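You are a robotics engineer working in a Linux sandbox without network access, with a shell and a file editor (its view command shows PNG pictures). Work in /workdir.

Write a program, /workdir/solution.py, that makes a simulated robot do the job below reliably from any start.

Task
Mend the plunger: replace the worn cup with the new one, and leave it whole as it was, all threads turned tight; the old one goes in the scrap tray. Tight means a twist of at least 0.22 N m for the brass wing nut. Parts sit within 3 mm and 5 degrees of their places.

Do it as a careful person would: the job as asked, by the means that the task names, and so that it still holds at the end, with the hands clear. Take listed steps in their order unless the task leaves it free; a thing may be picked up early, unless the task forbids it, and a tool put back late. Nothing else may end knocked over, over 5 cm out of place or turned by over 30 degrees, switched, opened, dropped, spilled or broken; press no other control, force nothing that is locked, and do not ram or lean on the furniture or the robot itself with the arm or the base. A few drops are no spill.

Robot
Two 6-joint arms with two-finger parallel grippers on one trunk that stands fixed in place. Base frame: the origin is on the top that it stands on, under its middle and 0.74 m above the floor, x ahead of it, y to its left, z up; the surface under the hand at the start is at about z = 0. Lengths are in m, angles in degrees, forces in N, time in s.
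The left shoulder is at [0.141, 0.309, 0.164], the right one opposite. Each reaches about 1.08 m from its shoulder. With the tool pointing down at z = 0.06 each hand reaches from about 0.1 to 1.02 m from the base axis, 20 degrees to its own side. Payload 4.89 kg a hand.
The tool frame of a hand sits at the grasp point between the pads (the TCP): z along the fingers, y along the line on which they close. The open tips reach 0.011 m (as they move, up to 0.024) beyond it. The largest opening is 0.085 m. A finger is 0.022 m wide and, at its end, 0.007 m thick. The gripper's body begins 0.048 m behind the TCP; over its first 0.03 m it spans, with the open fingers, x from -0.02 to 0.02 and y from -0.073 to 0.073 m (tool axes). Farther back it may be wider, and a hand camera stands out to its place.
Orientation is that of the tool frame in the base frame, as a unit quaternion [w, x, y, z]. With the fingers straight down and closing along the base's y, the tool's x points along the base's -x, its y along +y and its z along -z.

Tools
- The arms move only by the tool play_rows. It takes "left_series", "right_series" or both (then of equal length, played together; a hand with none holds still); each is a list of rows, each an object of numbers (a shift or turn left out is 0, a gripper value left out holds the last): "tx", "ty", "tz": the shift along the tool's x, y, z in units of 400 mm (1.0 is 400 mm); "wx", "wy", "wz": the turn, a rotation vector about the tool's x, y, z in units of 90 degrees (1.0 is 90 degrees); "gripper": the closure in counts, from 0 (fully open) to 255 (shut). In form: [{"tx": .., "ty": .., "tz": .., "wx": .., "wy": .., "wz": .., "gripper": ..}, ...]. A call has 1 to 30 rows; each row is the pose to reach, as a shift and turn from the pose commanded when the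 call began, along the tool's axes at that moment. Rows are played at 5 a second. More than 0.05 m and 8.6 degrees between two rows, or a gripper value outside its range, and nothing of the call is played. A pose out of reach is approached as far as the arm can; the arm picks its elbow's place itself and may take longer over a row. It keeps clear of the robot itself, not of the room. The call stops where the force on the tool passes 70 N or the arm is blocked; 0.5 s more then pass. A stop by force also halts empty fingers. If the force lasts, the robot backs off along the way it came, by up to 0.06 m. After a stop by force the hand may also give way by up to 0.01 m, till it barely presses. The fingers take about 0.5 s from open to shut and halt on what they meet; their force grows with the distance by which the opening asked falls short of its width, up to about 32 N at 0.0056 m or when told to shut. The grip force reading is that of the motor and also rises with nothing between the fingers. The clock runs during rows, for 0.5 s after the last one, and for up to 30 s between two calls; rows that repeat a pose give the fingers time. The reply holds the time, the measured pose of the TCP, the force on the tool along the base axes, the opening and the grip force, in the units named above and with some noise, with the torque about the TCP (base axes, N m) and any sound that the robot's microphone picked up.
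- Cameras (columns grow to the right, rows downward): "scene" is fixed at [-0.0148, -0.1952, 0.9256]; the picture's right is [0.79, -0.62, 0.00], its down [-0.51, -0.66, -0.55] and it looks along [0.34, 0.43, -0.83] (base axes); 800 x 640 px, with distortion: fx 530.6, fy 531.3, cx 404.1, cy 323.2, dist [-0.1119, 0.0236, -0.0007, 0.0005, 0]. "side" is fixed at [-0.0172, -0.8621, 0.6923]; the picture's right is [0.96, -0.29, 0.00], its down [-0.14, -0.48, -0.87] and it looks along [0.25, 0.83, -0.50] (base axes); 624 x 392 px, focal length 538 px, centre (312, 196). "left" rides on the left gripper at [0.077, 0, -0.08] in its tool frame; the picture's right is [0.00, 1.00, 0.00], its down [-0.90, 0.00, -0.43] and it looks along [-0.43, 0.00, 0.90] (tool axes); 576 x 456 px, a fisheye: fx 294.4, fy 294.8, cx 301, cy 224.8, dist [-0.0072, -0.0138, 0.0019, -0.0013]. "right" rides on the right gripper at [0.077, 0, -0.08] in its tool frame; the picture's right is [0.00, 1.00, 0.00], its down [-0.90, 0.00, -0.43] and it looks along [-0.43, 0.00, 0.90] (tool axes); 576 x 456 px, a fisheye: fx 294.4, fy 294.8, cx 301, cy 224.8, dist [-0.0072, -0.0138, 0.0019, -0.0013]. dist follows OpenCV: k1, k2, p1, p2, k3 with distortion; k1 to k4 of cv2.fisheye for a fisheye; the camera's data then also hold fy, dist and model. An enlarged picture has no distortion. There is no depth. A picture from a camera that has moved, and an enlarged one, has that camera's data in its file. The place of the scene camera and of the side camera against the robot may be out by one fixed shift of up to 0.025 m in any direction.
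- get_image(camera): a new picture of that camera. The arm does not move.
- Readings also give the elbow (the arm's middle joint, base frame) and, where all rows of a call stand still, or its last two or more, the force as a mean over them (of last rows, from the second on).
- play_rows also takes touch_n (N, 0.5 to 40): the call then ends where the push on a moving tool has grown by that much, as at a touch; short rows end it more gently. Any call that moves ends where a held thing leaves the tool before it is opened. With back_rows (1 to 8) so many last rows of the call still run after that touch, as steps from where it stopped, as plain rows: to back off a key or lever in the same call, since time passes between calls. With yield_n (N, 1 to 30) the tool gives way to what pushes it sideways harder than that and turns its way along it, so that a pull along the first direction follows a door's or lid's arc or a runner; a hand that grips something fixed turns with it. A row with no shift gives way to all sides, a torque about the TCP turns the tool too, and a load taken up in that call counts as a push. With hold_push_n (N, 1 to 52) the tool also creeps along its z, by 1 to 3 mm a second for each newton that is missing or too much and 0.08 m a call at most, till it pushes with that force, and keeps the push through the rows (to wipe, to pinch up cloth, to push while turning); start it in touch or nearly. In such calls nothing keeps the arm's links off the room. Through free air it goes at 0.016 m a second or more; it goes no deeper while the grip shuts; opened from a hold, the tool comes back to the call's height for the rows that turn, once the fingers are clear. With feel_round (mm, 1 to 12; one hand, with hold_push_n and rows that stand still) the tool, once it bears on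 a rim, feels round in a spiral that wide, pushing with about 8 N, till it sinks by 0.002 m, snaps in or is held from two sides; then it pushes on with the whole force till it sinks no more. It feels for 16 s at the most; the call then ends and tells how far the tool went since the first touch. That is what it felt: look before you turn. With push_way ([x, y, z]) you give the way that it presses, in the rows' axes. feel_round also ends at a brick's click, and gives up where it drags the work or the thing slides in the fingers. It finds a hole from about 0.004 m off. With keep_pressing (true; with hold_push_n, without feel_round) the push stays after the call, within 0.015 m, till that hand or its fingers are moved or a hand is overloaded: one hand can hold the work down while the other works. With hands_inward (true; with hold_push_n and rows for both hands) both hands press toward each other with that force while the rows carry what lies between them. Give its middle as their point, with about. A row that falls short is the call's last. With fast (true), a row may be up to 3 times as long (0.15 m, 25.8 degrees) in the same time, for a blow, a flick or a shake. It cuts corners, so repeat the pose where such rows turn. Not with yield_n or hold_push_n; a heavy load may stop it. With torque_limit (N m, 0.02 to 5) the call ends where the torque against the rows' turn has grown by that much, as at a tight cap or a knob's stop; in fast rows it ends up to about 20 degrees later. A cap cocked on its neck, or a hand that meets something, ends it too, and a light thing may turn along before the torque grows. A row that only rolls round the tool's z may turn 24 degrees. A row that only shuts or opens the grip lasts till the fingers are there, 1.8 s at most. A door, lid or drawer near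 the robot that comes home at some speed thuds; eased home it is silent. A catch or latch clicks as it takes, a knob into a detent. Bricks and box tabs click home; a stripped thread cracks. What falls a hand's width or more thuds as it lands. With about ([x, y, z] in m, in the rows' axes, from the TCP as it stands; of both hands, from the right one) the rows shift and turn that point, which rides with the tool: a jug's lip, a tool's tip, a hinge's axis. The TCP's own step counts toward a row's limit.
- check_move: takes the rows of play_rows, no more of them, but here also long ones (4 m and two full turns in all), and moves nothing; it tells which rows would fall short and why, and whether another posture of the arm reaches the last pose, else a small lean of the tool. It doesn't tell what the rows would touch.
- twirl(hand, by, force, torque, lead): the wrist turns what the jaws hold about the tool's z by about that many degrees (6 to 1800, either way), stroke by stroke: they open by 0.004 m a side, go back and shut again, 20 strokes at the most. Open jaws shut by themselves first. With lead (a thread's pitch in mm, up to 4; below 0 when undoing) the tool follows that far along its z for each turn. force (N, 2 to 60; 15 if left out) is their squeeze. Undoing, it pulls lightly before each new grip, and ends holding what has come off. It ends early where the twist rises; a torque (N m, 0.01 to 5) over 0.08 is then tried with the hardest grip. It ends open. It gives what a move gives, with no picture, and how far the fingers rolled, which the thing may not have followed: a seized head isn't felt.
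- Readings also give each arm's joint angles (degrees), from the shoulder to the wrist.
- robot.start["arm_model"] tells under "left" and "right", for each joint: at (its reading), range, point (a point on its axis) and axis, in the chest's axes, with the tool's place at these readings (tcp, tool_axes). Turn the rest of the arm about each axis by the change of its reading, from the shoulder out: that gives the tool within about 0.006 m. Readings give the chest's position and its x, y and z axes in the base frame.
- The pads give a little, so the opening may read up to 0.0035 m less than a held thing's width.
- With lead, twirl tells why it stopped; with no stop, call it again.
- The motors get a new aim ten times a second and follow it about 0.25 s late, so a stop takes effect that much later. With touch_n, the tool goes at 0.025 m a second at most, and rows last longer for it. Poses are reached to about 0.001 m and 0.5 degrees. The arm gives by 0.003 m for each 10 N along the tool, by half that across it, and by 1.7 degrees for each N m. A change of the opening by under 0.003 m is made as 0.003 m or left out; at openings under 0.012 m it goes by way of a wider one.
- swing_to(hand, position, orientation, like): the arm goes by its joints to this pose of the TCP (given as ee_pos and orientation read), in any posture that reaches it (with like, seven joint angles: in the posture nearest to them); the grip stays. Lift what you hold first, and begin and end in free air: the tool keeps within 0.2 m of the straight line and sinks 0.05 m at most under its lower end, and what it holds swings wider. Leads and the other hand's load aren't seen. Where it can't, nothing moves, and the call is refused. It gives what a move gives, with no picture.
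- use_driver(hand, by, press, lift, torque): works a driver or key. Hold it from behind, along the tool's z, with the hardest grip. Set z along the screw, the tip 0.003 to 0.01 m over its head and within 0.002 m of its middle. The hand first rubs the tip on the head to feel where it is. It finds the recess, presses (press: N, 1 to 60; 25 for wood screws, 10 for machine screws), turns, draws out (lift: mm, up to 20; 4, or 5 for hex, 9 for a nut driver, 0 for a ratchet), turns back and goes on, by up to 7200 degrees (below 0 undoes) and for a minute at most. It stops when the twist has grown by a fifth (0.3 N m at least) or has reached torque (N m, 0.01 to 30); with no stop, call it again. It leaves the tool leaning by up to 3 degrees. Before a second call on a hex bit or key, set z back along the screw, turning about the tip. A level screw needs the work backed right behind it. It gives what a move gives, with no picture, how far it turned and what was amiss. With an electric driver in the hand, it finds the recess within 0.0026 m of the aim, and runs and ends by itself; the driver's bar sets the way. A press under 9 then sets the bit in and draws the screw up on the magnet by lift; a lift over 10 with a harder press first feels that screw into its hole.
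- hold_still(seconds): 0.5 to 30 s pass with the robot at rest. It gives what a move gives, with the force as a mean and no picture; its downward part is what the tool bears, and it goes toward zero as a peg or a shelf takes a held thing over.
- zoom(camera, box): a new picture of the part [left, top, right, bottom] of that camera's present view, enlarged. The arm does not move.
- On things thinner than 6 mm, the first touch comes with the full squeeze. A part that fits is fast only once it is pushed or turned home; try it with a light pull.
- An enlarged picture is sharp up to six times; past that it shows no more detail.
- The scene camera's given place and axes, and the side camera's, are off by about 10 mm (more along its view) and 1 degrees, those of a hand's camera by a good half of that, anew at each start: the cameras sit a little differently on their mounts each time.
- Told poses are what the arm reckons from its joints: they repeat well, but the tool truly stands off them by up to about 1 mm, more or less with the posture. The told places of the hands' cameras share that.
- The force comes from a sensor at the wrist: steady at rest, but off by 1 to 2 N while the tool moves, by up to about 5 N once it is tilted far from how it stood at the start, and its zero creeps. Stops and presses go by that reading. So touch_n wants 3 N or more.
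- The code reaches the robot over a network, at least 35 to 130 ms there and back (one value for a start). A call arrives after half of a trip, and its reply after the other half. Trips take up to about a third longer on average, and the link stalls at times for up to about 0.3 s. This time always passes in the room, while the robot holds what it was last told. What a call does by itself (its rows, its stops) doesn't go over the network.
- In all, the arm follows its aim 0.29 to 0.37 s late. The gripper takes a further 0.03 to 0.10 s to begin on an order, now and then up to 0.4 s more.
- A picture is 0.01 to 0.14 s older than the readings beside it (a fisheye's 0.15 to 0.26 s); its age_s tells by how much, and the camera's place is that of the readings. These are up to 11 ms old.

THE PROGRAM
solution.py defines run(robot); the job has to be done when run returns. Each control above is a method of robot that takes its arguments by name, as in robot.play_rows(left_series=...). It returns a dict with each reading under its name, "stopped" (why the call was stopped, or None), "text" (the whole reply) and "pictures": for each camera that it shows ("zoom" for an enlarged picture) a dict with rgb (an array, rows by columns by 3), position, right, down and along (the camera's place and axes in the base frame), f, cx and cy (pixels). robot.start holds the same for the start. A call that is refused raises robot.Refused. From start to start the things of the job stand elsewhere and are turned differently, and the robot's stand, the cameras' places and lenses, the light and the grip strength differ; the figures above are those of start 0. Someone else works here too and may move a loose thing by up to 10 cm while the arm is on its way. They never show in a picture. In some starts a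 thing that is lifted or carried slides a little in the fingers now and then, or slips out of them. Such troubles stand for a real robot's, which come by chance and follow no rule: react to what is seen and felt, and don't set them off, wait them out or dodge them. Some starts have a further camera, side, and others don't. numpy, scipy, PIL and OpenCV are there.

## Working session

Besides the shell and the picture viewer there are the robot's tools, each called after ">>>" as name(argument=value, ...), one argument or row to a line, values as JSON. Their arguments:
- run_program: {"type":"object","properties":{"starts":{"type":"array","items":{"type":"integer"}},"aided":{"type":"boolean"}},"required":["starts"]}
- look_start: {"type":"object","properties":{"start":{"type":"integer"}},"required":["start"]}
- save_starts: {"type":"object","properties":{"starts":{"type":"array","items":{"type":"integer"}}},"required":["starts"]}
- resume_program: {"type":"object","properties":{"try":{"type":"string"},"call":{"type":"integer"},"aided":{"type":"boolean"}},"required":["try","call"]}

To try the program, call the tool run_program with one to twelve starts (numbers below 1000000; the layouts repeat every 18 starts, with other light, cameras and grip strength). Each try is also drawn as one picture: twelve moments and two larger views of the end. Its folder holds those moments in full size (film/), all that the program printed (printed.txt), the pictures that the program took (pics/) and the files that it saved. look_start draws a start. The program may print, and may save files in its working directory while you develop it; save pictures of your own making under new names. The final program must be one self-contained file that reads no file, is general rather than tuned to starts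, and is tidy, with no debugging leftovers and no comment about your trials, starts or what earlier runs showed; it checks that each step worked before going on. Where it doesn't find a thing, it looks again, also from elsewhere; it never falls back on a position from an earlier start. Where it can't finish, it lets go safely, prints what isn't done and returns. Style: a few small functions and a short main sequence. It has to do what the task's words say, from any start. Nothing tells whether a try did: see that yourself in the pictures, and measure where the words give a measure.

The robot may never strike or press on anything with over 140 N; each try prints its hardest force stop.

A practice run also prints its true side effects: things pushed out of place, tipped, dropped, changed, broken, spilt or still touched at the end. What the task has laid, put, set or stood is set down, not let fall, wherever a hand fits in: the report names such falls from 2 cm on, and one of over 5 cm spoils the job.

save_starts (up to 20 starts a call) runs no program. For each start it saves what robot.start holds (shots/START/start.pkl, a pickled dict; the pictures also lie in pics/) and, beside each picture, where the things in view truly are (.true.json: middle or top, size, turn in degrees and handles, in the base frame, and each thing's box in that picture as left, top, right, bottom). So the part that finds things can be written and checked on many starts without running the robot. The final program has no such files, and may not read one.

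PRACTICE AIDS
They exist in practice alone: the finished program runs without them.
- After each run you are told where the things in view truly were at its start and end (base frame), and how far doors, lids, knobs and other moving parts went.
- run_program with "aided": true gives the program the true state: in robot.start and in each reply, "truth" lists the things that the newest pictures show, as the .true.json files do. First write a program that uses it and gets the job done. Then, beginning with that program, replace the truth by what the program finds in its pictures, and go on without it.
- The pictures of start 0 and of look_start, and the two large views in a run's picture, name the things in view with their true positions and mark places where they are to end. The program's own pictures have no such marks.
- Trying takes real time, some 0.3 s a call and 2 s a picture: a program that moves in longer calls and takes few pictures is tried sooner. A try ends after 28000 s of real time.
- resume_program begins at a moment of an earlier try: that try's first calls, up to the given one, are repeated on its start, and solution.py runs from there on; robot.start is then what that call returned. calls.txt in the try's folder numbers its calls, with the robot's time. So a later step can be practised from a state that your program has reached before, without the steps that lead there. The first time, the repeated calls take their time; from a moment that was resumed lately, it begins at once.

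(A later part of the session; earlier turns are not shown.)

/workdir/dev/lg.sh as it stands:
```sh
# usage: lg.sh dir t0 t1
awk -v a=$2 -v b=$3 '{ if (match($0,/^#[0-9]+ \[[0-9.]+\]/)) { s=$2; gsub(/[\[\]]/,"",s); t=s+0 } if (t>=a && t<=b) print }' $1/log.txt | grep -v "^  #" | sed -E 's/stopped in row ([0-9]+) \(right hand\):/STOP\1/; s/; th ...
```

>>> run_program(
  starts=[106,107,108,109,110,111,112,113,114,115,116,117],
  aided=true,
)

```text
start 106: the program ran to its end; ended at 509 s after 375 calls; force stops 0; side effects: none; picture: runs/012_start106/film.png
truly, at the start (base frame, m): new cup middle [0.219, 0.1, 0.009], turned -143.0 degrees; brass follower middle [0.12, 0.05, 0.084], turned -90.0 degrees; red valve ring middle [0.12, 0.05, 0.104], turned -90.0 degrees; brass wing nut middle [0.12, 0.05, 0.123], turned -90.0 degrees; worn cup middle [0.12, 0.05, 0.075], turned -90.0 degrees; scrap top [0.11, -0.165, 0.004], turned -90.0 degrees; leaflet middle [0.421, 0.037, 0.133], turned -98.0 degrees
truly, at the end (base frame, m): new cup middle [0.119, 0.05, 0.075], turned -144.0 degrees; brass follower middle [0.12, 0.05, 0.084], turned -90.0 degrees; red valve ring middle [0.121, 0.05, 0.104], turned -75.0 degrees; brass wing nut middle [0.12, 0.05, 0.123], turned 81.0 degrees; worn cup middle [0.112, -0.165, 0.013], turned -31.0 degrees; scrap top [0.11, -0.165, 0.004], turned -90.0 degrees; scrap tray middle [0.11, -0.165, 0.015], turned -90.0 degrees; leaflet middle [0.421, 0.037, 0.133], turned -98.0 degrees
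[324] putting on the valve ring: the valve ring is not where it was
[507] The plunger is mended.

start 107: the program ran to its end; ended at 342 s after 642 calls; force stops 0; side effects: none; picture: runs/012_start107/film.png
truly, at the start (base frame, m): new cup middle [-0.003, 0.175, 0.009], turned 93.0 degrees; brass follower middle [0.12, 0.05, 0.084], turned -90.0 degrees; red valve ring middle [0.12, 0.05, 0.104], turned -90.0 degrees; brass wing nut middle [0.12, 0.05, 0.123], turned -90.0 degrees; worn cup middle [0.12, 0.05, 0.075], turned -90.0 degrees; scrap top [0.11, -0.165, 0.004], turned -90.0 degrees; leaflet middle [0.399, 0.055, 0.133], turned -92.0 degrees
truly, at the end (base frame, m): new cup middle [-0.003, 0.175, 0.009], turned 93.0 degrees; brass follower middle [0.119, 0.21, 0.014], turned -90.0 degrees; red valve ring middle [0.215, 0.145, 0.006], turned -90.0 degrees; brass wing nut middle [0.226, 0.022, 0.013], turned 82.0 degrees; worn cup middle [0.112, -0.163, 0.013], turned -14.0 degrees; scrap top [0.11, -0.165, 0.004], turned -90.0 degrees; scrap tray middle [0.11, -0.165, 0.015], turned -90.0 degrees
[170] taking off the wing nut: the wing nut slipped out of the fingers
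[187] taking off the wing nut: the wing nut slipped out of the fingers
[309] putting on the new cup: the hand has no room or reach there
[316] putting on the new cup: the hand has no room or reach there
[322] putting on the new cup: the hand has no room or reach there
[329] putting on the new cup: the hand has no room or reach there
[335] putting on the new cup: the hand has no room or reach there
[335] Not done: putting on the new cup, and what comes after it.

start 108: the program ran to its end; ended at 533 s after 403 calls; force stops 0; side effects: none; picture: runs/012_start108/film.png
truly, at the start (base frame, m): new cup middle [0.36, 0.194, 0.009], turned 0.0 degrees; brass follower middle [0.27, 0.15, 0.084], turned -90.0 degrees; red valve ring middle [0.27, 0.15, 0.104], turned -90.0 degrees; brass wing nut middle [0.27, 0.15, 0.123], turned -90.0 degrees; worn cup middle [0.27, 0.15, 0.075], turned -90.0 degrees; scrap top [0.26, -0.065, 0.004], turned -90.0 degrees; leaflet middle [0.565, 0.336, 0.133], turned -82.0 degrees
truly, at the end (base frame, m): new cup middle [0.27, 0.151, 0.075], turned 1.0 degrees; brass follower middle [0.27, 0.15, 0.084], turned -90.0 degrees; red valve ring middle [0.271, 0.15, 0.104], turned -90.0 degrees; brass wing nut middle [0.27, 0.15, 0.123], turned 81.0 degrees; worn cup middle [0.262, -0.064, 0.013], turned -11.0 degrees; scrap top [0.26, -0.065, 0.004], turned -90.0 degrees; scrap tray middle [0.26, -0.065, 0.015], turned -90.0 degrees; leaflet middle [0.565, 0.336, 0.133], turned -82.0 degrees
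[299] putting on the follower: the follower is not where it was
[364] starting the wing nut: the wing nut slipped out of the fingers
[531] The plunger is mended.

start 109: the program ran to its end; ended at 507 s after 368 calls; force stops 0; side effects: none; picture: runs/012_start109/film.png
truly, at the start (base frame, m): new cup middle [0.134, 0.266, 0.009], turned -151.0 degrees; brass follower middle [0.17, 0.15, 0.084], turned -90.0 degrees; red valve ring middle [0.17, 0.15, 0.104], turned -90.0 degrees; brass wing nut middle [0.17, 0.15, 0.123], turned -90.0 degrees; worn cup middle [0.17, 0.15, 0.075], turned -90.0 degrees; scrap top [0.16, -0.065, 0.004], turned -90.0 degrees; leaflet middle [0.407, 0.396, 0.133], turned -109.0 degrees
truly, at the end (base frame, m): new cup middle [0.17, 0.151, 0.075], turned -151.0 degrees; brass follower middle [0.171, 0.15, 0.084], turned -90.0 degrees; red valve ring middle [0.17, 0.15, 0.104], turned -90.0 degrees; brass wing nut middle [0.17, 0.15, 0.123], turned 81.0 degrees; worn cup middle [0.164, -0.064, 0.013], turned -14.0 degrees; scrap top [0.16, -0.065, 0.004], turned -90.0 degrees; scrap tray middle [0.16, -0.065, 0.015], turned -90.0 degrees; leaflet middle [0.407, 0.396, 0.133], turned -109.0 degrees
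[506] The plunger is mended.

start 110: the program ran to its end; ended at 563 s after 391 calls; force stops 0; side effects: none; picture: runs/012_start110/film.png
truly, at the start (base frame, m): new cup middle [0.196, 0.28, 0.009], turned -12.0 degrees; brass follower middle [0.22, 0.15, 0.084], turned -90.0 degrees; red valve ring middle [0.22, 0.15, 0.104], turned -90.0 degrees; brass wing nut middle [0.22, 0.15, 0.123], turned -90.0 degrees; worn cup middle [0.22, 0.15, 0.075], turned -90.0 degrees; scrap top [0.21, -0.065, 0.004], turned -90.0 degrees; leaflet middle [0.516, 0.178, 0.133], turned -103.0 degrees; scrap tray middle [0.21, -0.065, 0.015], turned -90.0 degrees
truly, at the end (base frame, m): new cup middle [0.22, 0.15, 0.075], turned -12.0 degrees; brass follower middle [0.22, 0.15, 0.084], turned -105.0 degrees; red valve ring middle [0.221, 0.149, 0.104], turned -60.0 degrees; brass wing nut middle [0.22, 0.15, 0.123], turned 128.0 degrees; worn cup middle [0.21, -0.063, 0.013], turned -101.0 degrees; scrap top [0.21, -0.065, 0.004], turned -90.0 degrees; scrap tray middle [0.21, -0.065, 0.015], turned -90.0 degrees; leaflet middle [0.516, 0.178, 0.133], turned -103.0 degrees
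[326] putting on the follower: the follower is not where it was
[561] The plunger is mended.

start 111: the program ran to its end; ended at 603 s after 417 calls; force stops 0; side effects: none; picture: runs/012_start111/film.png
truly, at the start (base frame, m): new cup middle [0.198, 0.303, 0.009], turned 95.0 degrees; brass follower middle [0.27, 0.05, 0.084], turned -90.0 degrees; red valve ring middle [0.27, 0.05, 0.104], turned -90.0 degrees; brass wing nut middle [0.27, 0.05, 0.123], turned -90.0 degrees; worn cup middle [0.27, 0.05, 0.075], turned -90.0 degrees; scrap top [0.26, -0.165, 0.004], turned -90.0 degrees; leaflet middle [0.51, 0.286, 0.133], turned -84.0 degrees; scrap tray middle [0.26, -0.165, 0.015], turned -90.0 degrees
truly, at the end (base frame, m): new cup middle [0.27, 0.05, 0.075], turned 109.0 degrees; brass follower middle [0.27, 0.05, 0.084], turned -129.0 degrees; red valve ring middle [0.269, 0.05, 0.104], turned -75.0 degrees; brass wing nut middle [0.27, 0.05, 0.123], turned 126.0 degrees; worn cup middle [0.262, -0.167, 0.013], turned -175.0 degrees; scrap top [0.26, -0.165, 0.004], turned -90.0 degrees; scrap tray middle [0.26, -0.165, 0.015], turned -90.0 degrees; leaflet middle [0.51, 0.286, 0.133], turned -84.0 degrees
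[219] taking off the valve ring: the valve ring slipped out of the fingers
[334] putting on the new cup: the new cup is not where it was
[601] The plunger is mended.

start 112: the program ran to its end; ended at 513 s after 398 calls; force stops 0; side effects: none; picture: runs/012_start112/film.png
truly, at the start (base frame, m): new cup middle [-0.002, 0.111, 0.009], turned 153.0 degrees; brass follower middle [0.12, 0.05, 0.084], turned -90.0 degrees; red valve ring middle [0.12, 0.05, 0.104], turned -90.0 degrees; brass wing nut middle [0.12, 0.05, 0.123], turned -90.0 degrees; worn cup middle [0.12, 0.05, 0.075], turned -90.0 degrees; scrap top [0.11, -0.165, 0.004], turned -90.0 degrees; leaflet middle [0.39, 0.192, 0.133], turned -108.0 degrees
truly, at the end (base frame, m): new cup middle [0.121, 0.05, 0.075], turned 152.0 degrees; brass follower middle [0.12, 0.049, 0.084], turned -90.0 degrees; red valve ring middle [0.12, 0.051, 0.104], turned -90.0 degrees; brass wing nut middle [0.12, 0.05, 0.123], turned -101.0 degrees; worn cup middle [0.112, -0.166, 0.013], turned -14.0 degrees; scrap top [0.11, -0.165, 0.004], turned -90.0 degrees; scrap tray middle [0.11, -0.165, 0.015], turned -90.0 degrees; leaflet middle [0.39, 0.192, 0.133], turned -108.0 degrees
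[511] The plunger is mended.

start 113: the program ran to its end; ended at 536 s after 392 calls; force stops 0; side effects: none; picture: runs/012_start113/film.png
truly, at the start (base frame, m): new cup middle [0.232, 0.116, 0.009], turned -163.0 degrees; brass follower middle [0.12, 0.05, 0.084], turned -90.0 degrees; red valve ring middle [0.12, 0.05, 0.104], turned -90.0 degrees; brass wing nut middle [0.12, 0.05, 0.123], turned -90.0 degrees; worn cup middle [0.12, 0.05, 0.075], turned -90.0 degrees; scrap top [0.11, -0.165, 0.004], turned -90.0 degrees; leaflet middle [0.385, 0.15, 0.133], turned -88.0 degrees
truly, at the end (base frame, m): new cup middle [0.121, 0.05, 0.075], turned -163.0 degrees; brass follower middle [0.12, 0.05, 0.084], turned -90.0 degrees; red valve ring middle [0.119, 0.05, 0.104], turned -90.0 degrees; brass wing nut middle [0.12, 0.05, 0.123], turned -114.0 degrees; worn cup middle [0.112, -0.163, 0.013], turned -33.0 degrees; scrap top [0.11, -0.165, 0.004], turned -90.0 degrees; leaflet middle [0.385, 0.15, 0.133], turned -88.0 degrees; scrap tray middle [0.11, -0.165, 0.015], turned -90.0 degrees
[312] putting on the follower: the follower slipped out of the fingers
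[534] The plunger is mended.

start 114: the program ran to its end; ended at 598 s after 431 calls; force stops 0; side effects: none; picture: runs/012_start114/film.png
truly, at the start (base frame, m): new cup middle [0.122, 0.29, 0.009], turned -164.0 degrees; brass follower middle [0.12, 0.1, 0.084], turned -90.0 degrees; red valve ring middle [0.12, 0.1, 0.104], turned -90.0 degrees; brass wing nut middle [0.12, 0.1, 0.123], turned -90.0 degrees; worn cup middle [0.12, 0.1, 0.075], turned -90.0 degrees; scrap top [0.11, -0.115, 0.004], turned -90.0 degrees
truly, at the end (base frame, m): new cup middle [0.12, 0.101, 0.075], turned -164.0 degrees; brass follower middle [0.12, 0.1, 0.084], turned -90.0 degrees; red valve ring middle [0.12, 0.099, 0.104], turned -105.0 degrees; brass wing nut middle [0.12, 0.1, 0.123], turned 78.0 degrees; worn cup middle [0.111, -0.113, 0.013], turned 180.0 degrees; scrap top [0.11, -0.115, 0.004], turned -90.0 degrees; leaflet middle [0.375, 0.175, 0.133], turned -81.0 degrees; scrap tray middle [0.11, -0.115, 0.015], turned -90.0 degrees
[387] starting the wing nut: the wing nut slipped out of the fingers
[596] The plunger is mended.

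start 115: the program ran to its end; ended at 507 s after 380 calls; force stops 0; side effects: none; picture: runs/012_start115/film.png
truly, at the start (base frame, m): new cup middle [0.258, 0.237, 0.009], turned -10.0 degrees; brass follower middle [0.17, 0.15, 0.084], turned -90.0 degrees; red valve ring middle [0.17, 0.15, 0.104], turned -90.0 degrees; brass wing nut middle [0.17, 0.15, 0.123], turned -90.0 degrees; worn cup middle [0.17, 0.15, 0.075], turned -90.0 degrees; scrap top [0.16, -0.065, 0.004], turned -90.0 degrees; leaflet middle [0.444, 0.357, 0.133], turned -79.0 degrees
truly, at the end (base frame, m): new cup middle [0.171, 0.151, 0.075], turned -11.0 degrees; brass follower middle [0.17, 0.15, 0.084], turned -90.0 degrees; red valve ring middle [0.171, 0.15, 0.104], turned -90.0 degrees; brass wing nut middle [0.17, 0.15, 0.123], turned 82.0 degrees; worn cup middle [0.162, -0.065, 0.013], turned -13.0 degrees; scrap top [0.16, -0.065, 0.004], turned -90.0 degrees; scrap tray middle [0.16, -0.065, 0.015], turned -90.0 degrees; leaflet middle [0.444, 0.357, 0.133], turned -79.0 degrees
[283] putting on the new cup: the new cup does not go down the stem
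[506] The plunger is mended.

start 116: the program ran to its end; ended at 526 s after 398 calls; force stops 0; side effects: none; picture: runs/012_start116/film.png
truly, at the start (base frame, m): new cup middle [0.328, 0.009, 0.009], turned 15.0 degrees; brass follower middle [0.22, 0.1, 0.084], turned -90.0 degrees; red valve ring middle [0.22, 0.1, 0.104], turned -90.0 degrees; brass wing nut middle [0.22, 0.1, 0.123], turned -90.0 degrees; worn cup middle [0.22, 0.1, 0.075], turned -90.0 degrees; scrap top [0.21, -0.115, 0.004], turned -90.0 degrees; leaflet middle [0.547, 0.14, 0.133], turned -91.0 degrees
truly, at the end (base frame, m): new cup middle [0.22, 0.101, 0.075], turned 12.0 degrees; brass follower middle [0.221, 0.1, 0.084], turned -85.0 degrees; red valve ring middle [0.219, 0.1, 0.104], turned -105.0 degrees; brass wing nut middle [0.22, 0.1, 0.123], turned -101.0 degrees; worn cup middle [0.21, -0.117, 0.013], turned 170.0 degrees; scrap top [0.21, -0.115, 0.004], turned -90.0 degrees; scrap tray middle [0.21, -0.115, 0.015], turned -90.0 degrees; leaflet middle [0.547, 0.14, 0.133], turned -91.0 degrees
[286] putting on the new cup: the new cup does not go down the stem
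[305] putting on the follower: the follower is not where it was
[524] The plunger is mended.

start 117: the program ran to its end; ended at 506 s after 392 calls; force stops 0; side effects: none; picture: runs/012_start117/film.png
truly, at the start (base frame, m): new cup middle [0.023, 0.124, 0.009], turned -143.0 degrees; brass follower middle [0.22, 0.1, 0.084], turned -90.0 degrees; red valve ring middle [0.22, 0.1, 0.104], turned -90.0 degrees; brass wing nut middle [0.22, 0.1, 0.123], turned -90.0 degrees; worn cup middle [0.22, 0.1, 0.075], turned -90.0 degrees; scrap top [0.21, -0.115, 0.004], turned -90.0 degrees; leaflet middle [0.464, 0.262, 0.133], turned -92.0 degrees
truly, at the end (base frame, m): new cup middle [0.22, 0.101, 0.075], turned -143.0 degrees; brass follower middle [0.22, 0.101, 0.084], turned -90.0 degrees; red valve ring middle [0.22, 0.1, 0.104], turned -105.0 degrees; brass wing nut middle [0.22, 0.1, 0.123], turned 85.0 degrees; worn cup middle [0.213, -0.114, 0.013], turned 180.0 degrees; scrap top [0.21, -0.115, 0.004], turned -90.0 degrees; leaflet middle [0.464, 0.262, 0.133], turned -92.0 degrees; scrap tray middle [0.21, -0.115, 0.015], turned -90.0 degrees
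[504] The plunger is mended.
```

```bash
cd /workdir; python3 dev/fits.py runs/012_start* | cut -c1-220; echo; bash dev/lg.sh runs/012_start107 150 215 230
```

```text
NONE runs/012_start106 284_zoom.png thread_on/take/grasp/locate/close valve ring [ 0.15  0.18 -0.  ] [0.23 0.17 0.  ] 0.0
NONE runs/012_start107 148_zoom.png lay_aside/on_stem/locate/close wing nut [0.12 0.05 0.12] [0.23 0.02 0.  ] 0.0
NONE runs/012_start107 149_zoom.png lay_aside/take/find/on_stem/locate/close wing nut [0.12 0.05 0.12] [0.23 0.02 0.  ] 0.0
NONE runs/012_start107 152_zoom.png y_aside/take/find/spot_part/locate/close wing nut [0.09 0.08 0.  ] [0.23 0.02 0.  ] 0.0
NONE runs/012_start107 171_zoom.png lay_aside/on_stem/locate/close wing nut [0.12 0.05 0.12] [0.21 0.02 0.  ] 0.0
NONE runs/012_start107 172_zoom.png lay_aside/take/find/on_stem/locate/close wing nut [0.12 0.05 0.12] [0.21 0.02 0.  ] 0.0
NONE runs/012_start107 174_zoom.png y_aside/take/find/spot_part/locate/close wing nut [0.09 0.08 0.  ] [0.21 0.02 0.  ] 0.0
NONE runs/012_start108 046_zoom.png survey/find/spot_part/locate/close new cup [0.3  0.13 0.  ] [0.36 0.19 0.  ] 0.0
NONE runs/012_start108 264_zoom.png thread_on/take/grasp/locate/close follower [0.15 0.08 0.  ] [0.06 0.1  0.  ] 0.0
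NONE runs/012_start108 333_zoom.png rt_thread/take/find/on_stem/locate/close wing nut [0.27 0.15 0.12] [0.14 0.19 0.  ] 0.0
NONE runs/012_start108 335_zoom.png _thread/take/find/spot_part/locate/close wing nut [0.26 0.2  0.  ] [0.14 0.19 0.  ] 0.0
NONE runs/012_start110 229_zoom.png read_on/take/find/spot_part/locate/close new cup [0.19 0.3  0.  ] [0.2  0.28 0.  ] 0.0
NONE runs/012_start110 267_zoom.png thread_on/take/grasp/locate/close follower [ 0.29  0.27 -0.  ] [0.36 0.26 0.  ] 0.0
NONE runs/012_start111 175_zoom.png lay_aside/take/find/on_stem/locate/close valve ring [0.27 0.05 0.1 ] [0.32 0.19 0.  ] 0.0
NONE runs/012_start111 274_zoom.png thread_on/take/grasp/locate/close new cup [0.2 0.3 0. ] [0.13 0.25 0.  ] 1.0
NONE runs/012_start112 225_zoom.png read_on/take/find/spot_part/locate/close new cup [-0.    0.13  0.  ] [-0.    0.11  0.  ] 0.0
NONE runs/012_start113 273_zoom.png thread_on/take/find/on_stem/locate/close follower [0.12 0.05 0.08] [ 0.21 -0.04  0.  ] 0.0
NONE runs/012_start113 275_zoom.png read_on/take/find/spot_part/locate/close follower [0.16 0.05 0.  ] [ 0.21 -0.04  0.  ] 0.0
NONE runs/012_start114 047_zoom.png survey/find/spot_part/locate/close new cup [0.15 0.09 0.  ] [0.12 0.29 0.  ] 0.0
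NONE runs/012_start114 232_zoom.png read_on/take/find/spot_part/locate/close new cup [0.12 0.27 0.  ] [0.12 0.29 0.  ] 0.0
NONE runs/012_start114 233_zoom.png read_on/take/find/spot_part/locate/close new cup [ 0.45 -0.2   0.  ] [0.12 0.29 0.  ] 0.0
NONE runs/012_start114 333_zoom.png rt_thread/take/find/on_stem/locate/close wing nut [0.12 0.1  0.12] [0.17 0.19 0.  ] 0.0
NONE runs/012_start114 335_zoom.png _thread/take/find/spot_part/locate/close wing nut [0.09 0.14 0.  ] [0.17 0.19 0.  ] 0.0
NONE runs/012_start116 273_zoom.png thread_on/take/grasp/locate/close follower [ 0.35  0.14 -0.  ] [0.38 0.06 0.  ] 0.0
NONE runs/012_start117 230_zoom.png read_on/take/find/spot_part/locate/close new cup [ 0.56 -0.2   0.  ] [0.02 0.12 0.  ] 0.0
('follower', 'hand') 11 mean [ 0.15 -0.11  0.49] maxabs [1.2 1.7 1.3] minshown [0.44 0.65]
('follower', 'stem') 47 mean [ 0.11 -0.31  0.72] maxabs [1.3 2.7 1.7] minshown [0.56 0.6 ]
('follower', 'table') 36 mean [ 0.39 -0.17  0.28] maxabs [1.6 1.8 0.9] minshown [0.58 0.81]
('follower', 'table-far') 15 mean [ 0.37 -0.17 -0.39] maxabs [3.8 2.6 1.7] minshown [0.38 0.56]
('new cup', 'hand') 13 mean [ 0.19 -0.34  1.12] maxabs [1.5 1.2 2.2] minshown [0.58 0.72]
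('new cup', 'stem') 11 mean [-0.1  -0.23  1.01] maxabs [1.1 1.4 1.4] minshown [0.42 0.79]
('new cup', 'table') 22 mean [ 0.06 -0.29  1.  ] maxabs [1.3 2.1 1.6] minshown [0.79 0.92]
('new cup', 'table-far') 29 mean [-0.44  0.09  1.03] maxabs [4.6 2.4 3.5] minshown [0.96 0.99]
('valve ring', 'hand') 11 mean [ 0.69 -0.05 -0.87] maxabs [3.8 1.8 2.5] minshown [0.46 0.7 ]
('valve ring', 'stem') 47 mean [ 0.14 -0.25  0.45] maxabs [1.3 2.3 0.9] minshown [0.71 0.82]
('valve ring', 'table') 36 mean [ 0.11 -0.19  0.51] maxabs [1.7 2.  1.1] minshown [0.98 0.98]
('valve ring', 'table-far') 13 mean [-0.34  0.05 -0.17] maxabs [1.7 1.9 1.1] minshown [0.44 0.6 ]
('wing nut', 'cal') 72 mean [ 0.36 -0.44 -0.19] maxabs [ 8.5  8.9 14.3] minshown [0.38 0.72]
('wing nut', 'hand') 11 mean [ 0.12 -0.39  0.56] maxabs [1.1 2.4 1.3] minshown [0.46 0.72]
('wing nut', 'stem') 114 mean [ 0.13 -0.19  0.02] maxabs [1.5 2.1 1.1] minshown [0.56 0.78]
('wing nut', 'table') 45 mean [0.07 0.02 0.2 ] maxabs [1.6 2.6 1. ] minshown [0.73 0.86]
('wing nut', 'table-far') 16 mean [ 0.54  0.78 -0.85] maxabs [2.3 2.8 2.5] minshown [0.6  0.79]
('worn cup', 'stem') 36 mean [ 0.18 -0.32  0.42] maxabs [1.1 2.4 0.9] minshown [0.33 0.55]
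('worn cup', 'table') 12 mean [ 0.02 -0.07  0.22] maxabs [1.4 1.2 0.6] minshown [0.67 0.79]
('worn cup', 'table-far') 12 mean [ 0.02  0.07 -0.68] maxabs [1.7 2.  1. ] minshown [0.83 0.87]

#105 [150.9] regrip/roll p=[0.1194,0.0507,0.1463] yaw=111.3 F=[-0.2,0.0,-0.3] Tz=0.01 w=0.0706 g=0.0 
#106 [152.2] close_on/grip p=[0.1202,0.0507,0.1466] yaw=111.3 F=[2.2,0.6,1.5] Tz=0.02 w=0.0296 g=38.5 
#107 [154.5] unscrew/roll p=[0.1205,0.0497,0.1479] yaw=291.3 F=[5.4,-5.6,3.8] Tz=-0.06 w=0.0296 g=38.5 
#108 [155.7] shift/move p=[0.1205,0.0497,0.1479] yaw=291.3 F=[5.5,-3.7,-3.9] Tz=-0.06 w=0.0296 g=39.4 
#109 [157.0] shift/move p=[0.1205,0.0497,0.1479] yaw=291.3 F=[4.9,-5.4,3.4] Tz=-0.04 w=0.0296 g=38.6 
#110 [158.5] regrip/grip p=[0.1205,0.0496,0.1478] yaw=291.3 F=[-0.3,0.2,0.0] Tz=-0.01 w=0.0698 g=0.2 
#111 [160.7] regrip/roll p=[0.119,0.0509,0.1468] yaw=111.3 F=[-0.2,0.0,-0.4] Tz=0.0 w=0.0698 g=0.0 
#112 [162.0] close_on/grip p=[0.1201,0.0514,0.1474] yaw=111.3 F=[2.4,3.6,-0.1] Tz=0.02 w=0.0296 g=38.6 
#113 [164.3] unscrew/roll p=[0.1204,0.0496,0.1475] yaw=291.7 F=[5.1,-3.9,-0.2] Tz=0.01 w=0.0296 g=39.0 
#114 [165.5] shift/move p=[0.1191,0.0506,0.1509] yaw=291.5 F=[0.0,0.2,-0.8] Tz=-0.01 w=0.0296 g=38.1 
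#115 [167.0] shift/move p=[0.1191,0.0505,0.2007] yaw=291.5 F=[0.2,0.1,-1.4] Tz=-0.01 w=0.0296 g=39.1 
#117 [168.7] travel/move p=[0.2264,0.0227,0.2003] yaw=291.5 F=[-0.3,0.5,-1.2] Tz=0.0 w=0.0296 g=39.4 
#118 [169.7] travel/roll p=[0.2263,0.0228,0.2004] yaw=315.1 F=[-0.2,0.0,-0.3] Tz=0.0 w=0.0 g=31.8 heard: thud | STOP2 the held thing left the tool
## taking off the wing nut: the wing nut slipped out of the fingers
#119 [171.0] grip p=[0.2263,0.0227,0.2003] yaw=315.1 F=[-0.1,0.1,-0.3] Tz=0.0 w=0.0706 g=0.2 
#121 [172.3] travel/move p=[0.2263,0.0227,0.2003] yaw=315.1 F=[-0.3,0.2,-0.1] Tz=0.0 w=0.0706 g=0.1 
#122 [173.9] travel/move p=[0.1199,0.0505,0.2004] yaw=315.1 F=[0.1,0.2,-0.1] Tz=0.0 w=0.0706 g=0.0 
   FIT wing nut guess=[0.1202 0.0511 0.116 ] -> None TRUE [0.225 0.023 0.   ] tilt=0 yaw=106.0
   FIT wing nut guess=[0.1202 0.0511 0.116 ] -> None TRUE [0.225 0.023 0.   ] tilt=0 yaw=106.0
   FIT wing nut guess=[0.0936 0.0823 0.003 ] -> None TRUE [0.225 0.023 0.   ] tilt=0 yaw=106.0
   FIT wing nut guess=[0.2272 0.0256 0.003 ] -> [ 0.2269  0.0258 -0.0025] shown=[0.83 1.  ] TRUE [0.225 0.023 0.   ] tilt=0 yaw=106.0 err=[ 1.9  2.8 -2.5]
   WINGS -75.0 true 106.0
#128 [175.8] grasp/grip p=[0.12,0.0505,0.2004] yaw=315.1 F=[0.0,-0.1,-0.2] Tz=0.01 w=0.0706 g=0.2 
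#130 [177.6] travel/move p=[0.2268,0.0256,0.2002] yaw=315.1 F=[0.0,0.0,0.0] Tz=-0.02 w=0.0706 g=0.0 
#131 [178.8] travel/move p=[0.2268,0.0256,0.2002] yaw=307.5 F=[-0.4,0.2,0.0] Tz=0.0 w=0.0706 g=0.1 
#132 [180.5] grasp/move p=[0.2266,0.0256,0.0692] yaw=307.5 F=[-0.3,0.0,0.5] Tz=0.0 w=0.0706 g=0.1 
   FIT wing nut guess=[ 0.2269  0.0258 -0.0025] -> [0.2253 0.0248 0.0002] shown=[0.85 1.  ] TRUE [0.225 0.023 0.   ] tilt=0 yaw=106.0 err=[0.3 1.8 0.2]
#134 [183.2] grasp/feel p=[0.2259,0.0249,0.0258] yaw=307.5 F=[-0.2,0.2,0.3] Tz=0.0 w=0.0706 g=0.0 
   FIT wing nut guess=[0.2253 0.0248 0.0002] -> [0.2254 0.0245 0.0003] shown=[0.79 1.  ] TRUE [0.225 0.023 0.   ] tilt=0 yaw=106.0 err=[0.4 1.5 0.3]
#136 [184.2] grasp/feel p=[0.226,0.0247,0.0268] yaw=307.5 F=[0.1,0.2,0.1] Tz=0.01 w=0.0706 g=0.1 
#137 [186.1] close_on/grip p=[0.2255,0.0242,0.027] yaw=307.5 F=[-0.2,0.4,0.4] Tz=-0.01 w=0.0296 g=38.6 
#138 [187.3] shift/move p=[0.2247,0.024,0.1651] yaw=307.6 F=[-0.2,-0.3,0.1] Tz=-0.01 w=0.0 g=31.4 STOP4 the held thing left the tool
## taking off the wing nut: the wing nut slipped out of the fingers
#139 [188.2] grip p=[0.2247,0.0241,0.1647] yaw=307.6 F=[0.0,-0.1,-0.3] Tz=-0.01 w=0.0698 g=0.1 
#140 [189.4] shift/move p=[0.2243,0.024,0.2002] yaw=307.6 F=[-0.1,0.3,-0.3] Tz=-0.02 w=0.0698 g=0.1 
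#142 [190.8] travel/move p=[0.2243,0.0241,0.2001] yaw=315.0 F=[0.1,-0.1,-0.1] Tz=-0.02 w=0.0698 g=0.1 
#143 [192.4] travel/move p=[0.1202,0.0512,0.2] yaw=315.0 F=[0.0,0.3,0.0] Tz=0.0 w=0.0698 g=0.0 
   FIT wing nut guess=[0.1202 0.0511 0.116 ] -> None TRUE [0.215 0.022 0.   ] tilt=0 yaw=102.0
   FIT wing nut guess=[0.1202 0.0511 0.116 ] -> None TRUE [0.215 0.022 0.   ] tilt=0 yaw=102.0
   FIT wing nut guess=[0.0933 0.082  0.003 ] -> None TRUE [0.215 0.022 0.   ] tilt=0 yaw=102.0
   FIT wing nut guess=[0.2164 0.0242 0.003 ] -> [ 0.2157  0.0239 -0.0002] shown=[0.85 1.  ] TRUE [0.215 0.022 0.   ] tilt=0 yaw=102.0 err=[ 0.7  1.9 -0.2]
   WINGS -78.0 true 102.0
#149 [194.5] grasp/grip p=[0.1203,0.0512,0.2] yaw=315.0 F=[-0.1,0.2,0.1] Tz=0.01 w=0.0698 g=0.1 
#151 [196.2] travel/move p=[0.2189,0.0192,0.1996] yaw=315.0 F=[-0.3,-0.2,-0.2] Tz=0.0 w=0.0698 g=0.1 
#152 [197.9] travel/move p=[0.2191,0.0188,0.2005] yaw=304.5 lean=-15.1 F=[0.5,0.5,0.6] Tz=0.03 w=0.0698 g=0.1 
#153 [199.5] grasp/move p=[0.2191,0.0188,0.0734] yaw=304.5 lean=-15.1 F=[0.4,0.6,0.9] Tz=0.04 w=0.0698 g=0.0 
   FIT wing nut guess=[ 0.2157  0.0239 -0.0002] -> [0.215  0.0229 0.    ] shown=[0.81 1.  ] TRUE [0.215 0.022 0.   ] tilt=0 yaw=102.0 err=[0.  0.9 0. ]
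#155 [202.2] grasp/feel p=[0.2185,0.0182,0.0287] yaw=304.5 lean=-15.1 F=[0.1,0.6,0.4] Tz=0.05 w=0.0698 g=0.0 
   FIT wing nut guess=[0.215  0.0229 0.    ] -> [0.215  0.0231 0.0004] shown=[0.77 1.  ] TRUE [0.215 0.022 0.   ] tilt=0 yaw=102.0 err=[0.  1.1 0.4]
#157 [203.3] grasp/feel p=[0.2184,0.0181,0.0288] yaw=304.5 lean=-15.1 F=[0.4,0.6,0.6] Tz=0.06 w=0.0698 g=0.0 
#158 [204.6] close_on/grip p=[0.2184,0.0181,0.0288] yaw=304.5 lean=-15.1 F=[0.0,0.2,0.7] Tz=0.06 w=0.0296 g=38.9 
#159 [206.4] shift/move p=[0.2183,0.018,0.2] yaw=304.5 lean=-15.1 F=[0.1,0.7,-0.6] Tz=0.01 w=0.0296 g=39.1 
#161 [207.8] travel/move p=[0.2279,0.017,0.2] yaw=304.5 lean=-15.1 F=[0.2,0.9,-0.1] Tz=0.04 w=0.0296 g=38.9 
#162 [209.4] travel/move p=[0.2275,0.0171,0.1999] yaw=285.2 lean=-15.2 F=[0.3,1.3,-0.5] Tz=0.03 w=0.0296 g=38.8 
#163 [211.1] set_down/move p=[0.2285,0.0168,0.0682] yaw=284.7 lean=-15.2 F=[-0.2,1.4,-0.1] Tz=0.03 w=0.0296 g=38.4 
#164 [213.8] set_down/feel p=[0.2285,0.0171,0.0284] yaw=284.8 lean=-15.3 F=[0.2,0.8,1.6] Tz=0.04 w=0.0296 g=38.9 STOP10 the force on the tool changed by as much as was asked
```

```bash
cd /workdir && bash dev/lg.sh runs/012_start107 295 312 200 | cut -c1-200 | awk '{k=$0; gsub(/[0-9.]+/,"",k); if (c[k]++<3) print}' ; bash dev/lg.sh runs/012_start115 266 296 250;  bash dev/lg.sh runs/012_start116 269 298 250
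```

```text
#235 [296.1] travel/move p=[0.1122,-0.1629,0.2005] yaw=0.2 F=[0.0,0.1,0.0] Tz=0.0 w=0.0562 g=22.8 
#236 [297.7] set_down/move p=[0.1119,-0.1633,0.0664] yaw=0.1 F=[0.1,-0.1,-0.5] Tz=0.02 w=0.0562 g=22.3 
#237 [300.5] set_down/feel p=[0.1127,-0.1631,0.0244] yaw=0.2 F=[0.1,-0.1,0.6] Tz=-0.03 w=0.0562 g=22.6 STOP10 the force on the tool changed by as much as was asked
#238 [302.0] release/grip p=[0.1127,-0.1631,0.0244] yaw=0.2 F=[0.1,0.2,0.0] Tz=-0.03 w=0.0729 g=0.0 
#239 [303.4] shift/move p=[0.1123,-0.1628,0.1005] yaw=0.1 F=[0.2,-0.4,-0.5] Tz=0.0 w=0.0729 g=0.1 
   FIT worn cup guess=[ 0.1123 -0.1636  0.004 ] -> [ 0.1117 -0.1624  0.0037] shown=[0.9  0.94 0.77] TRUE [ 0.112 -0.163  0.004] tilt=0 yaw=-14.0 err=[-0.3  0.6 -0.3]
#242 [305.5] travel/move p=[0.1126,-0.1629,0.2197] yaw=0.1 F=[-0.2,0.0,-0.7] Tz=-0.02 w=0.0729 g=0.1 
#243 [306.9] travel/move p=[0.0422,-0.1642,0.2204] yaw=0.1 F=[0.2,0.1,-0.5] Tz=0.01 w=0.0729 g=0.1 
   FIT worn cup guess=[ 0.1131 -0.1601  0.003 ] -> [ 0.1121 -0.1612  0.0033] shown=[0.88 0.98 0.94] TRUE [ 0.112 -0.163  0.004] tilt=0 yaw=-14.0 err=[ 0.1  1.8 -0.7]
   FIT new cup guess=[-0.0069  0.183   0.003 ] -> [-0.0042  0.176   0.0023] shown=[1.   1.   0.98] TRUE [-0.003  0.175  0.   ] tilt=0 yaw=93.0 err=[-1.2  1.   2.3]
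#249 [309.0] grasp/grip p=[0.0422,-0.1641,0.2204] yaw=0.1 F=[0.3,0.1,-0.5] Tz=0.01 w=0.0827 g=0.0 
   check: right hand would fall short: row 2,3,4 (row 2: the arm would meet the robot's body; short by 0.199 m and 0.0 degrees; another posture of the arm rea
   check: right hand would fall short: row 2,3,4 (row 2: the arm would meet the robot's body; short by 0.199 m and 0.0 degrees; another posture of the arm rea
   check: right hand would fall short: row 2,3,4 (row 2: the arm would meet the robot's body; short by 0.199 m and 0.0 degrees; another posture of the arm rea
   check: right hand would fall short: row 2,3,4,5 (row 2: the arm would meet the robot's body; short by 0.199 m and 0.0 degrees; another posture of the arm 
   check: right hand would fall short: row 2,3,4,5 (row 2: the arm would meet the robot's body; short by 0.199 m and 0.0 degrees; another posture of the arm 
   check: right hand would fall short: row 2,3,4,5 (row 2: the arm would meet the robot's body; short by 0.199 m and 0.0 degrees; another posture of the arm 
   check: right hand would fall short: row 2,3,4,5,6 (row 2: the arm would meet the robot's body; short by 0.199 m and 0.0 degrees; another posture of the a
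   check: right hand would fall short: row 2,3,4,5,6 (row 2: the arm would meet the robot's body; short by 0.199 m and 0.0 degrees; another posture of the a
   check: right hand would fall short: row 2,3,4,5,6 (row 2: the arm would meet the robot's body; short by 0.199 m and 0.0 degrees; another posture of the a
   check: right hand would fall short: row 2,3,4,5,6,7 (row 2: the arm would meet the robot's body; short by 0.199 m and 0.0 degrees; another posture of th
   check: right hand would fall short: row 2,3,4,5,6,7 (row 2: the arm would meet the robot's body; short by 0.199 m and 0.0 degrees; another posture of th
   check: right hand would fall short: row 2,3,4,5,6,7 (row 2: the arm would meet the robot's body; short by 0.199 m and 0.0 degrees; another posture of th
   check: right hand would fall short: row 2,3,4,5,6,7,8 (row 2: the arm would meet the robot's body; short by 0.199 m and 0.0 degrees; another posture of
   check: right hand would fall short: row 2,3,4,5,6,7,8 (row 2: the arm would meet the robot's body; short by 0.199 m and 0.0 degrees; another posture of
   check: right hand would fall short: row 2,3,4,5,6,7,8 (row 2: the arm would meet the robot's body; short by 0.199 m and 0.0 degrees; another posture of
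   check: right hand would fall short: row 2,3,4,5,6,7,8,9 (row 2: the arm would meet the robot's body; short by 0.199 m and 0.0 degrees; another posture
   check: right hand would fall short: row 2,3,4,5,6,7,8,9 (row 2: the arm would meet the robot's body; short by 0.199 m and 0.0 degrees; another posture
   check: right hand would fall short: row 2,3,4,5,6,7,8,9 (row 2: the arm would meet the robot's body; short by 0.199 m and 0.0 degrees; another posture
   check: right hand would fall short: row 2,3 (row 2: the arm would meet the robot's body; short by 0.185 m and 0.0 degrees; another posture of the arm reache
   check: right hand would fall short: row 2,3,4 (row 2: the arm would meet the robot's body; short by 0.203 m and 0.0 degrees; no clear posture reaches the l
   check: right hand would fall short: row 2,3 (row 2: the arm would meet the robot's body; short by 0.187 m and 0.0 degrees; another posture of the arm reache
   check: right hand would fall short: row 2,3 (row 2: the arm would meet the robot's body; short by 0.186 m and 0.0 degrees; another posture of the arm reache
   check: right hand would fall short: row 2,3,4,5,6 (row 2: the arm would meet the robot's body; short by 0.197 m and 0.0 degrees; no clear posture reaches
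   check: right hand would fall short: row 2,3,4,5,6 (row 2: the arm would meet the robot's body; short by 0.198 m and 0.0 degrees; no clear posture reaches
   check: right hand would fall short: row 2,3,4,5,6,7 (row 2: the arm would meet the robot's body; short by 0.199 m and 0.0 degrees; no clear posture reac
   check: right hand would fall short: row 2,3,4,5,6,7 (row 2: the arm would meet the robot's body; short by 0.201 m and 0.0 degrees; no clear posture reac
   check: right hand would fall short: row 2,3,4,5,6,7 (row 2: the arm would meet the robot's body; short by 0.19 m and 0.0 degrees; another posture of the
   check: right hand would fall short: row 2,3,4,5,6,7 (row 2: the arm would meet the robot's body; short by 0.203 m and 0.0 degrees; no clear posture reac
   check: right hand would fall short: row 2,3,4,5,6,7,8,9 (row 2: the arm would meet the robot's body; short by 0.189 m and 0.0 degrees; no clear postur
   check: right hand would fall short: row 2,3,4,5,6,7,8,9 (row 2: the arm would meet the robot's body; short by 0.192 m and 0.0 degrees; no clear postur
   check: right hand would fall short: row 2,3,4,5,6,7,8,9 (row 2: the arm would meet the robot's body; short by 0.193 m and 0.0 degrees; no clear postur
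   check: right hand would fall short: row 2,3,4 (row 2: the arm would meet the robot's body; short by 0.205 m and 0.0 degrees; no clear posture reaches the l
   check: right hand would fall short: row 2 (row 2: the arm would meet the robot's body; short by 0.166 m and 0.0 degrees; another posture of the arm reaches t
   check: right hand would fall short: row 2 (row 2: the arm would meet the robot's body; short by 0.163 m and 0.0 degrees; another posture of the arm reaches t
   check: right hand would fall short: row 8,9 (row 8: the arm would meet the robot's body; short by 0.18 m and 0.0 degrees; another posture of the arm reaches
   check: right hand would fall short: row 8,9 (row 8: the arm would meet the robot's body; short by 0.192 m and 0.0 degrees; no clear posture reaches the last
## putting on the new cup: the hand has no room or reach there
   FIT new cup guess=[-0.0065  0.1839  0.003 ] -> [-0.0043  0.1761  0.0022] shown=[1.   1.   0.98] TRUE [-0.003  0.175  0.   ] tilt=0 yaw=93.0 err=[-1.3  1.1  2.2]
#203 [267.1] travel/move p=[0.2614,0.2342,0.2008] yaw=270.1 F=[-0.2,-0.2,-0.4] Tz=0.0 w=0.0829 g=0.0 
#204 [268.8] grasp/move p=[0.2617,0.2346,0.0672] yaw=270.1 F=[0.4,0.1,-0.1] Tz=0.02 w=0.0829 g=0.1 
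   FIT new cup guess=[ 0.2626  0.2346 -0.    ] -> [0.259  0.2365 0.0011] shown=[1. 1. 1.] TRUE [0.258 0.237 0.   ] tilt=0 yaw=-10.0 err=[ 1.  -0.5  1.1]
#206 [271.4] grasp/feel p=[0.2592,0.2364,0.0227] yaw=270.1 F=[-0.1,0.1,-0.4] Tz=0.01 w=0.0829 g=0.0 
   FIT new cup guess=[0.259  0.2365 0.0011] -> [0.2589 0.2361 0.0011] shown=[1.   0.98 1.  ] TRUE [0.258 0.237 0.   ] tilt=0 yaw=-10.0 err=[ 0.9 -0.9  1.1]
#208 [272.6] grasp/feel p=[0.2592,0.2364,0.0229] yaw=270.1 F=[0.3,0.2,-0.5] Tz=0.0 w=0.0829 g=0.1 
#209 [274.4] close_on/grip p=[0.2592,0.2364,0.0229] yaw=270.1 F=[-0.2,0.1,-0.2] Tz=0.02 w=0.0557 g=18.7 
#210 [276.2] shift/move p=[0.2587,0.2358,0.2012] yaw=270.1 F=[0.1,0.1,-0.6] Tz=0.0 w=0.0557 g=18.1 
#212 [278.0] travel/move p=[0.1706,0.1495,0.2006] yaw=270.1 F=[0.4,0.3,-0.6] Tz=0.0 w=0.0557 g=18.4 
#213 [279.2] hold_over_stem/move p=[0.1705,0.1496,0.1665] yaw=270.1 F=[-0.4,-0.4,-0.3] Tz=0.02 w=0.0557 g=18.7 
   FIT new cup guess=[0.1702 0.1495 0.1447] -> [0.1715 0.1491 0.1452] shown=[0.81 0.9  0.83] TRUE [0.17  0.15  0.143] tilt=1 yaw=-10.0 err=[ 1.5 -0.9  2.2]
#215 [280.8] shift/move p=[0.1709,0.1513,0.1536] yaw=270.1 F=[-0.1,0.2,-0.6] Tz=0.0 w=0.0557 g=18.7 
#216 [283.0] thread_on/feel p=[0.1705,0.1508,0.1247] yaw=270.1 F=[-0.5,-0.3,-0.9] Tz=0.0 w=0.0557 g=18.7 STOP8 the force on the tool changed by as much as was asked
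## putting on the new cup: the new cup does not go down the stem
#217 [284.4] shift/move p=[0.1708,0.1508,0.2] yaw=270.1 F=[-0.3,0.1,-0.7] Tz=0.0 w=0.0557 g=19.0 
#219 [285.8] travel/move p=[0.1708,0.1508,0.1999] yaw=270.1 F=[-0.1,-0.1,-0.9] Tz=-0.01 w=0.0557 g=18.8 
#220 [287.0] hold_over_stem/move p=[0.1699,0.1513,0.1657] yaw=270.1 F=[0.1,-0.3,-0.5] Tz=0.01 w=0.0557 g=18.2 
   FIT new cup guess=[0.1708 0.1507 0.1444] -> [0.1708 0.1509 0.1442] shown=[0.81 0.9  0.81] TRUE [0.17  0.151 0.143] tilt=1 yaw=-10.0 err=[ 0.8 -0.1  1.2]
#222 [288.6] shift/move p=[0.1706,0.1505,0.154] yaw=270.1 F=[0.4,-0.2,-0.7] Tz=0.01 w=0.0557 g=18.7 
#223 [292.3] thread_on/feel p=[0.1709,0.1504,0.0886] yaw=270.1 F=[-0.3,0.0,0.4] Tz=0.02 w=0.0557 g=18.4 STOP15 the force on the tool changed by as much as was asked
#224 [293.8] release/grip p=[0.1709,0.1504,0.0886] yaw=270.1 F=[-0.3,-0.3,-0.2] Tz=0.02 w=0.0728 g=0.0 
#225 [295.4] shift/move p=[0.1706,0.15,0.2] yaw=270.1 F=[-0.2,-0.6,-0.3] Tz=0.0 w=0.0728 g=0.1 
   FIT new cup guess=[0.1711 0.1502 0.072 ] -> [0.1713 0.1508 0.0672] shown=[0.98 0.5  1.  ] TRUE [0.171 0.151 0.066] tilt=0 yaw=-11.0 err=[ 0.3 -0.2  1.2]
   FIT follower guess=[0.2724 0.3302 0.003 ] -> [ 0.2778  0.3328 -0.0007] shown=[0.58 0.69 0.42] TRUE [0.274 0.332 0.   ] tilt=0 yaw=-90.0 err=[ 3.8  0.8 -0.7]
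#206 [270.1] grasp/move p=[0.3263,0.0074,0.069] yaw=179.7 F=[0.2,0.2,0.3] Tz=0.0 w=0.0828 g=0.1 
   FIT new cup guess=[0.3261 0.0084 0.0015] -> [0.3267 0.0082 0.001 ] shown=[1. 1. 1.] TRUE [0.328 0.009 0.   ] tilt=0 yaw=15.0 err=[-1.3 -0.8  1. ]
#208 [272.9] grasp/feel p=[0.3263,0.0087,0.0225] yaw=179.7 F=[0.0,-0.2,0.4] Tz=0.05 w=0.0828 g=0.0 
   FIT new cup guess=[0.3267 0.0082 0.001 ] -> [0.327  0.0083 0.0014] shown=[1.   1.   0.98] TRUE [0.328 0.009 0.   ] tilt=0 yaw=15.0 err=[-1.  -0.7  1.4]
#210 [274.0] grasp/feel p=[0.3278,0.0081,0.0223] yaw=179.7 F=[-0.1,0.2,0.3] Tz=0.04 w=0.0828 g=0.0 
#211 [275.8] close_on/grip p=[0.3278,0.0081,0.0224] yaw=179.7 F=[-0.1,0.3,0.4] Tz=0.04 w=0.056 g=18.3 
#212 [277.6] shift/move p=[0.3271,0.008,0.2006] yaw=179.7 F=[-0.3,-0.2,0.1] Tz=-0.01 w=0.056 g=18.0 
#214 [279.5] travel/move p=[0.2206,0.0983,0.2011] yaw=179.7 F=[-0.2,0.5,-0.5] Tz=-0.01 w=0.0557 g=16.9 
#215 [280.8] hold_over_stem/move p=[0.2209,0.0983,0.1655] yaw=179.7 F=[0.3,0.0,-0.1] Tz=0.02 w=0.0557 g=17.2 
   FIT new cup guess=[0.2201 0.0986 0.1445] -> [0.2203 0.098  0.1443] shown=[0.81 0.79 0.85] TRUE [0.221 0.099 0.143] tilt=0 yaw=12.0 err=[-0.7 -1.   1.3]
#217 [282.3] shift/move p=[0.2205,0.0996,0.1538] yaw=179.7 F=[0.5,0.5,0.4] Tz=0.02 w=0.0557 g=17.2 
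#218 [285.9] thread_on/feel p=[0.2207,0.1,0.093] yaw=179.7 F=[-0.4,0.6,0.7] Tz=0.02 w=0.0557 g=17.2 STOP15 the force on the tool changed by as much as was asked
## putting on the new cup: the new cup does not go down the stem
#219 [287.5] shift/move p=[0.2208,0.0998,0.2002] yaw=179.7 F=[0.2,0.5,-0.3] Tz=0.02 w=0.0557 g=17.0 
#221 [288.8] travel/move p=[0.2208,0.0998,0.2001] yaw=180.2 F=[-0.2,0.0,-0.3] Tz=0.03 w=0.0557 g=17.0 
#222 [290.1] hold_over_stem/move p=[0.22,0.0996,0.1651] yaw=180.2 F=[0.3,0.2,-0.3] Tz=0.02 w=0.0557 g=16.8 
   FIT new cup guess=[0.2193 0.0991 0.1439] -> [0.2192 0.0989 0.1386] shown=[0.83 0.9  0.9 ] TRUE [0.22  0.1   0.138] tilt=0 yaw=12.0 err=[-0.8 -1.1  0.6]
#224 [291.7] shift/move p=[0.2204,0.1008,0.1585] yaw=180.2 F=[-0.6,0.5,-0.1] Tz=0.01 w=0.0557 g=17.7 
#225 [295.3] thread_on/feel p=[0.2205,0.1007,0.0929] yaw=180.2 F=[-0.4,-0.3,1.3] Tz=0.01 w=0.0557 g=17.7 STOP14 the force on the tool changed by as much as was asked
#226 [296.2] release/grip p=[0.2205,0.1007,0.0928] yaw=180.2 F=[-0.6,0.2,0.4] Tz=0.01 w=0.0728 g=0.1 
#227 [297.8] shift/move p=[0.2204,0.1003,0.1997] yaw=180.2 F=[0.3,-0.1,-0.2] Tz=0.02 w=0.0728 g=0.1 
   FIT new cup guess=[0.2196 0.0995 0.072 ] -> [0.2194 0.1003 0.0667] shown=[1.   0.56 1.  ] TRUE [0.22  0.101 0.066] tilt=0 yaw=12.0 err=[-0.6 -0.7  0.7]
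   FIT follower guess=[0.347  0.1341 0.003 ] -> [ 0.3501  0.1351 -0.0014] shown=[1.   1.   0.69] TRUE [0.35  0.135 0.   ] tilt=0 yaw=-90.0 err=[ 0.1  0.1 -1.4]
```

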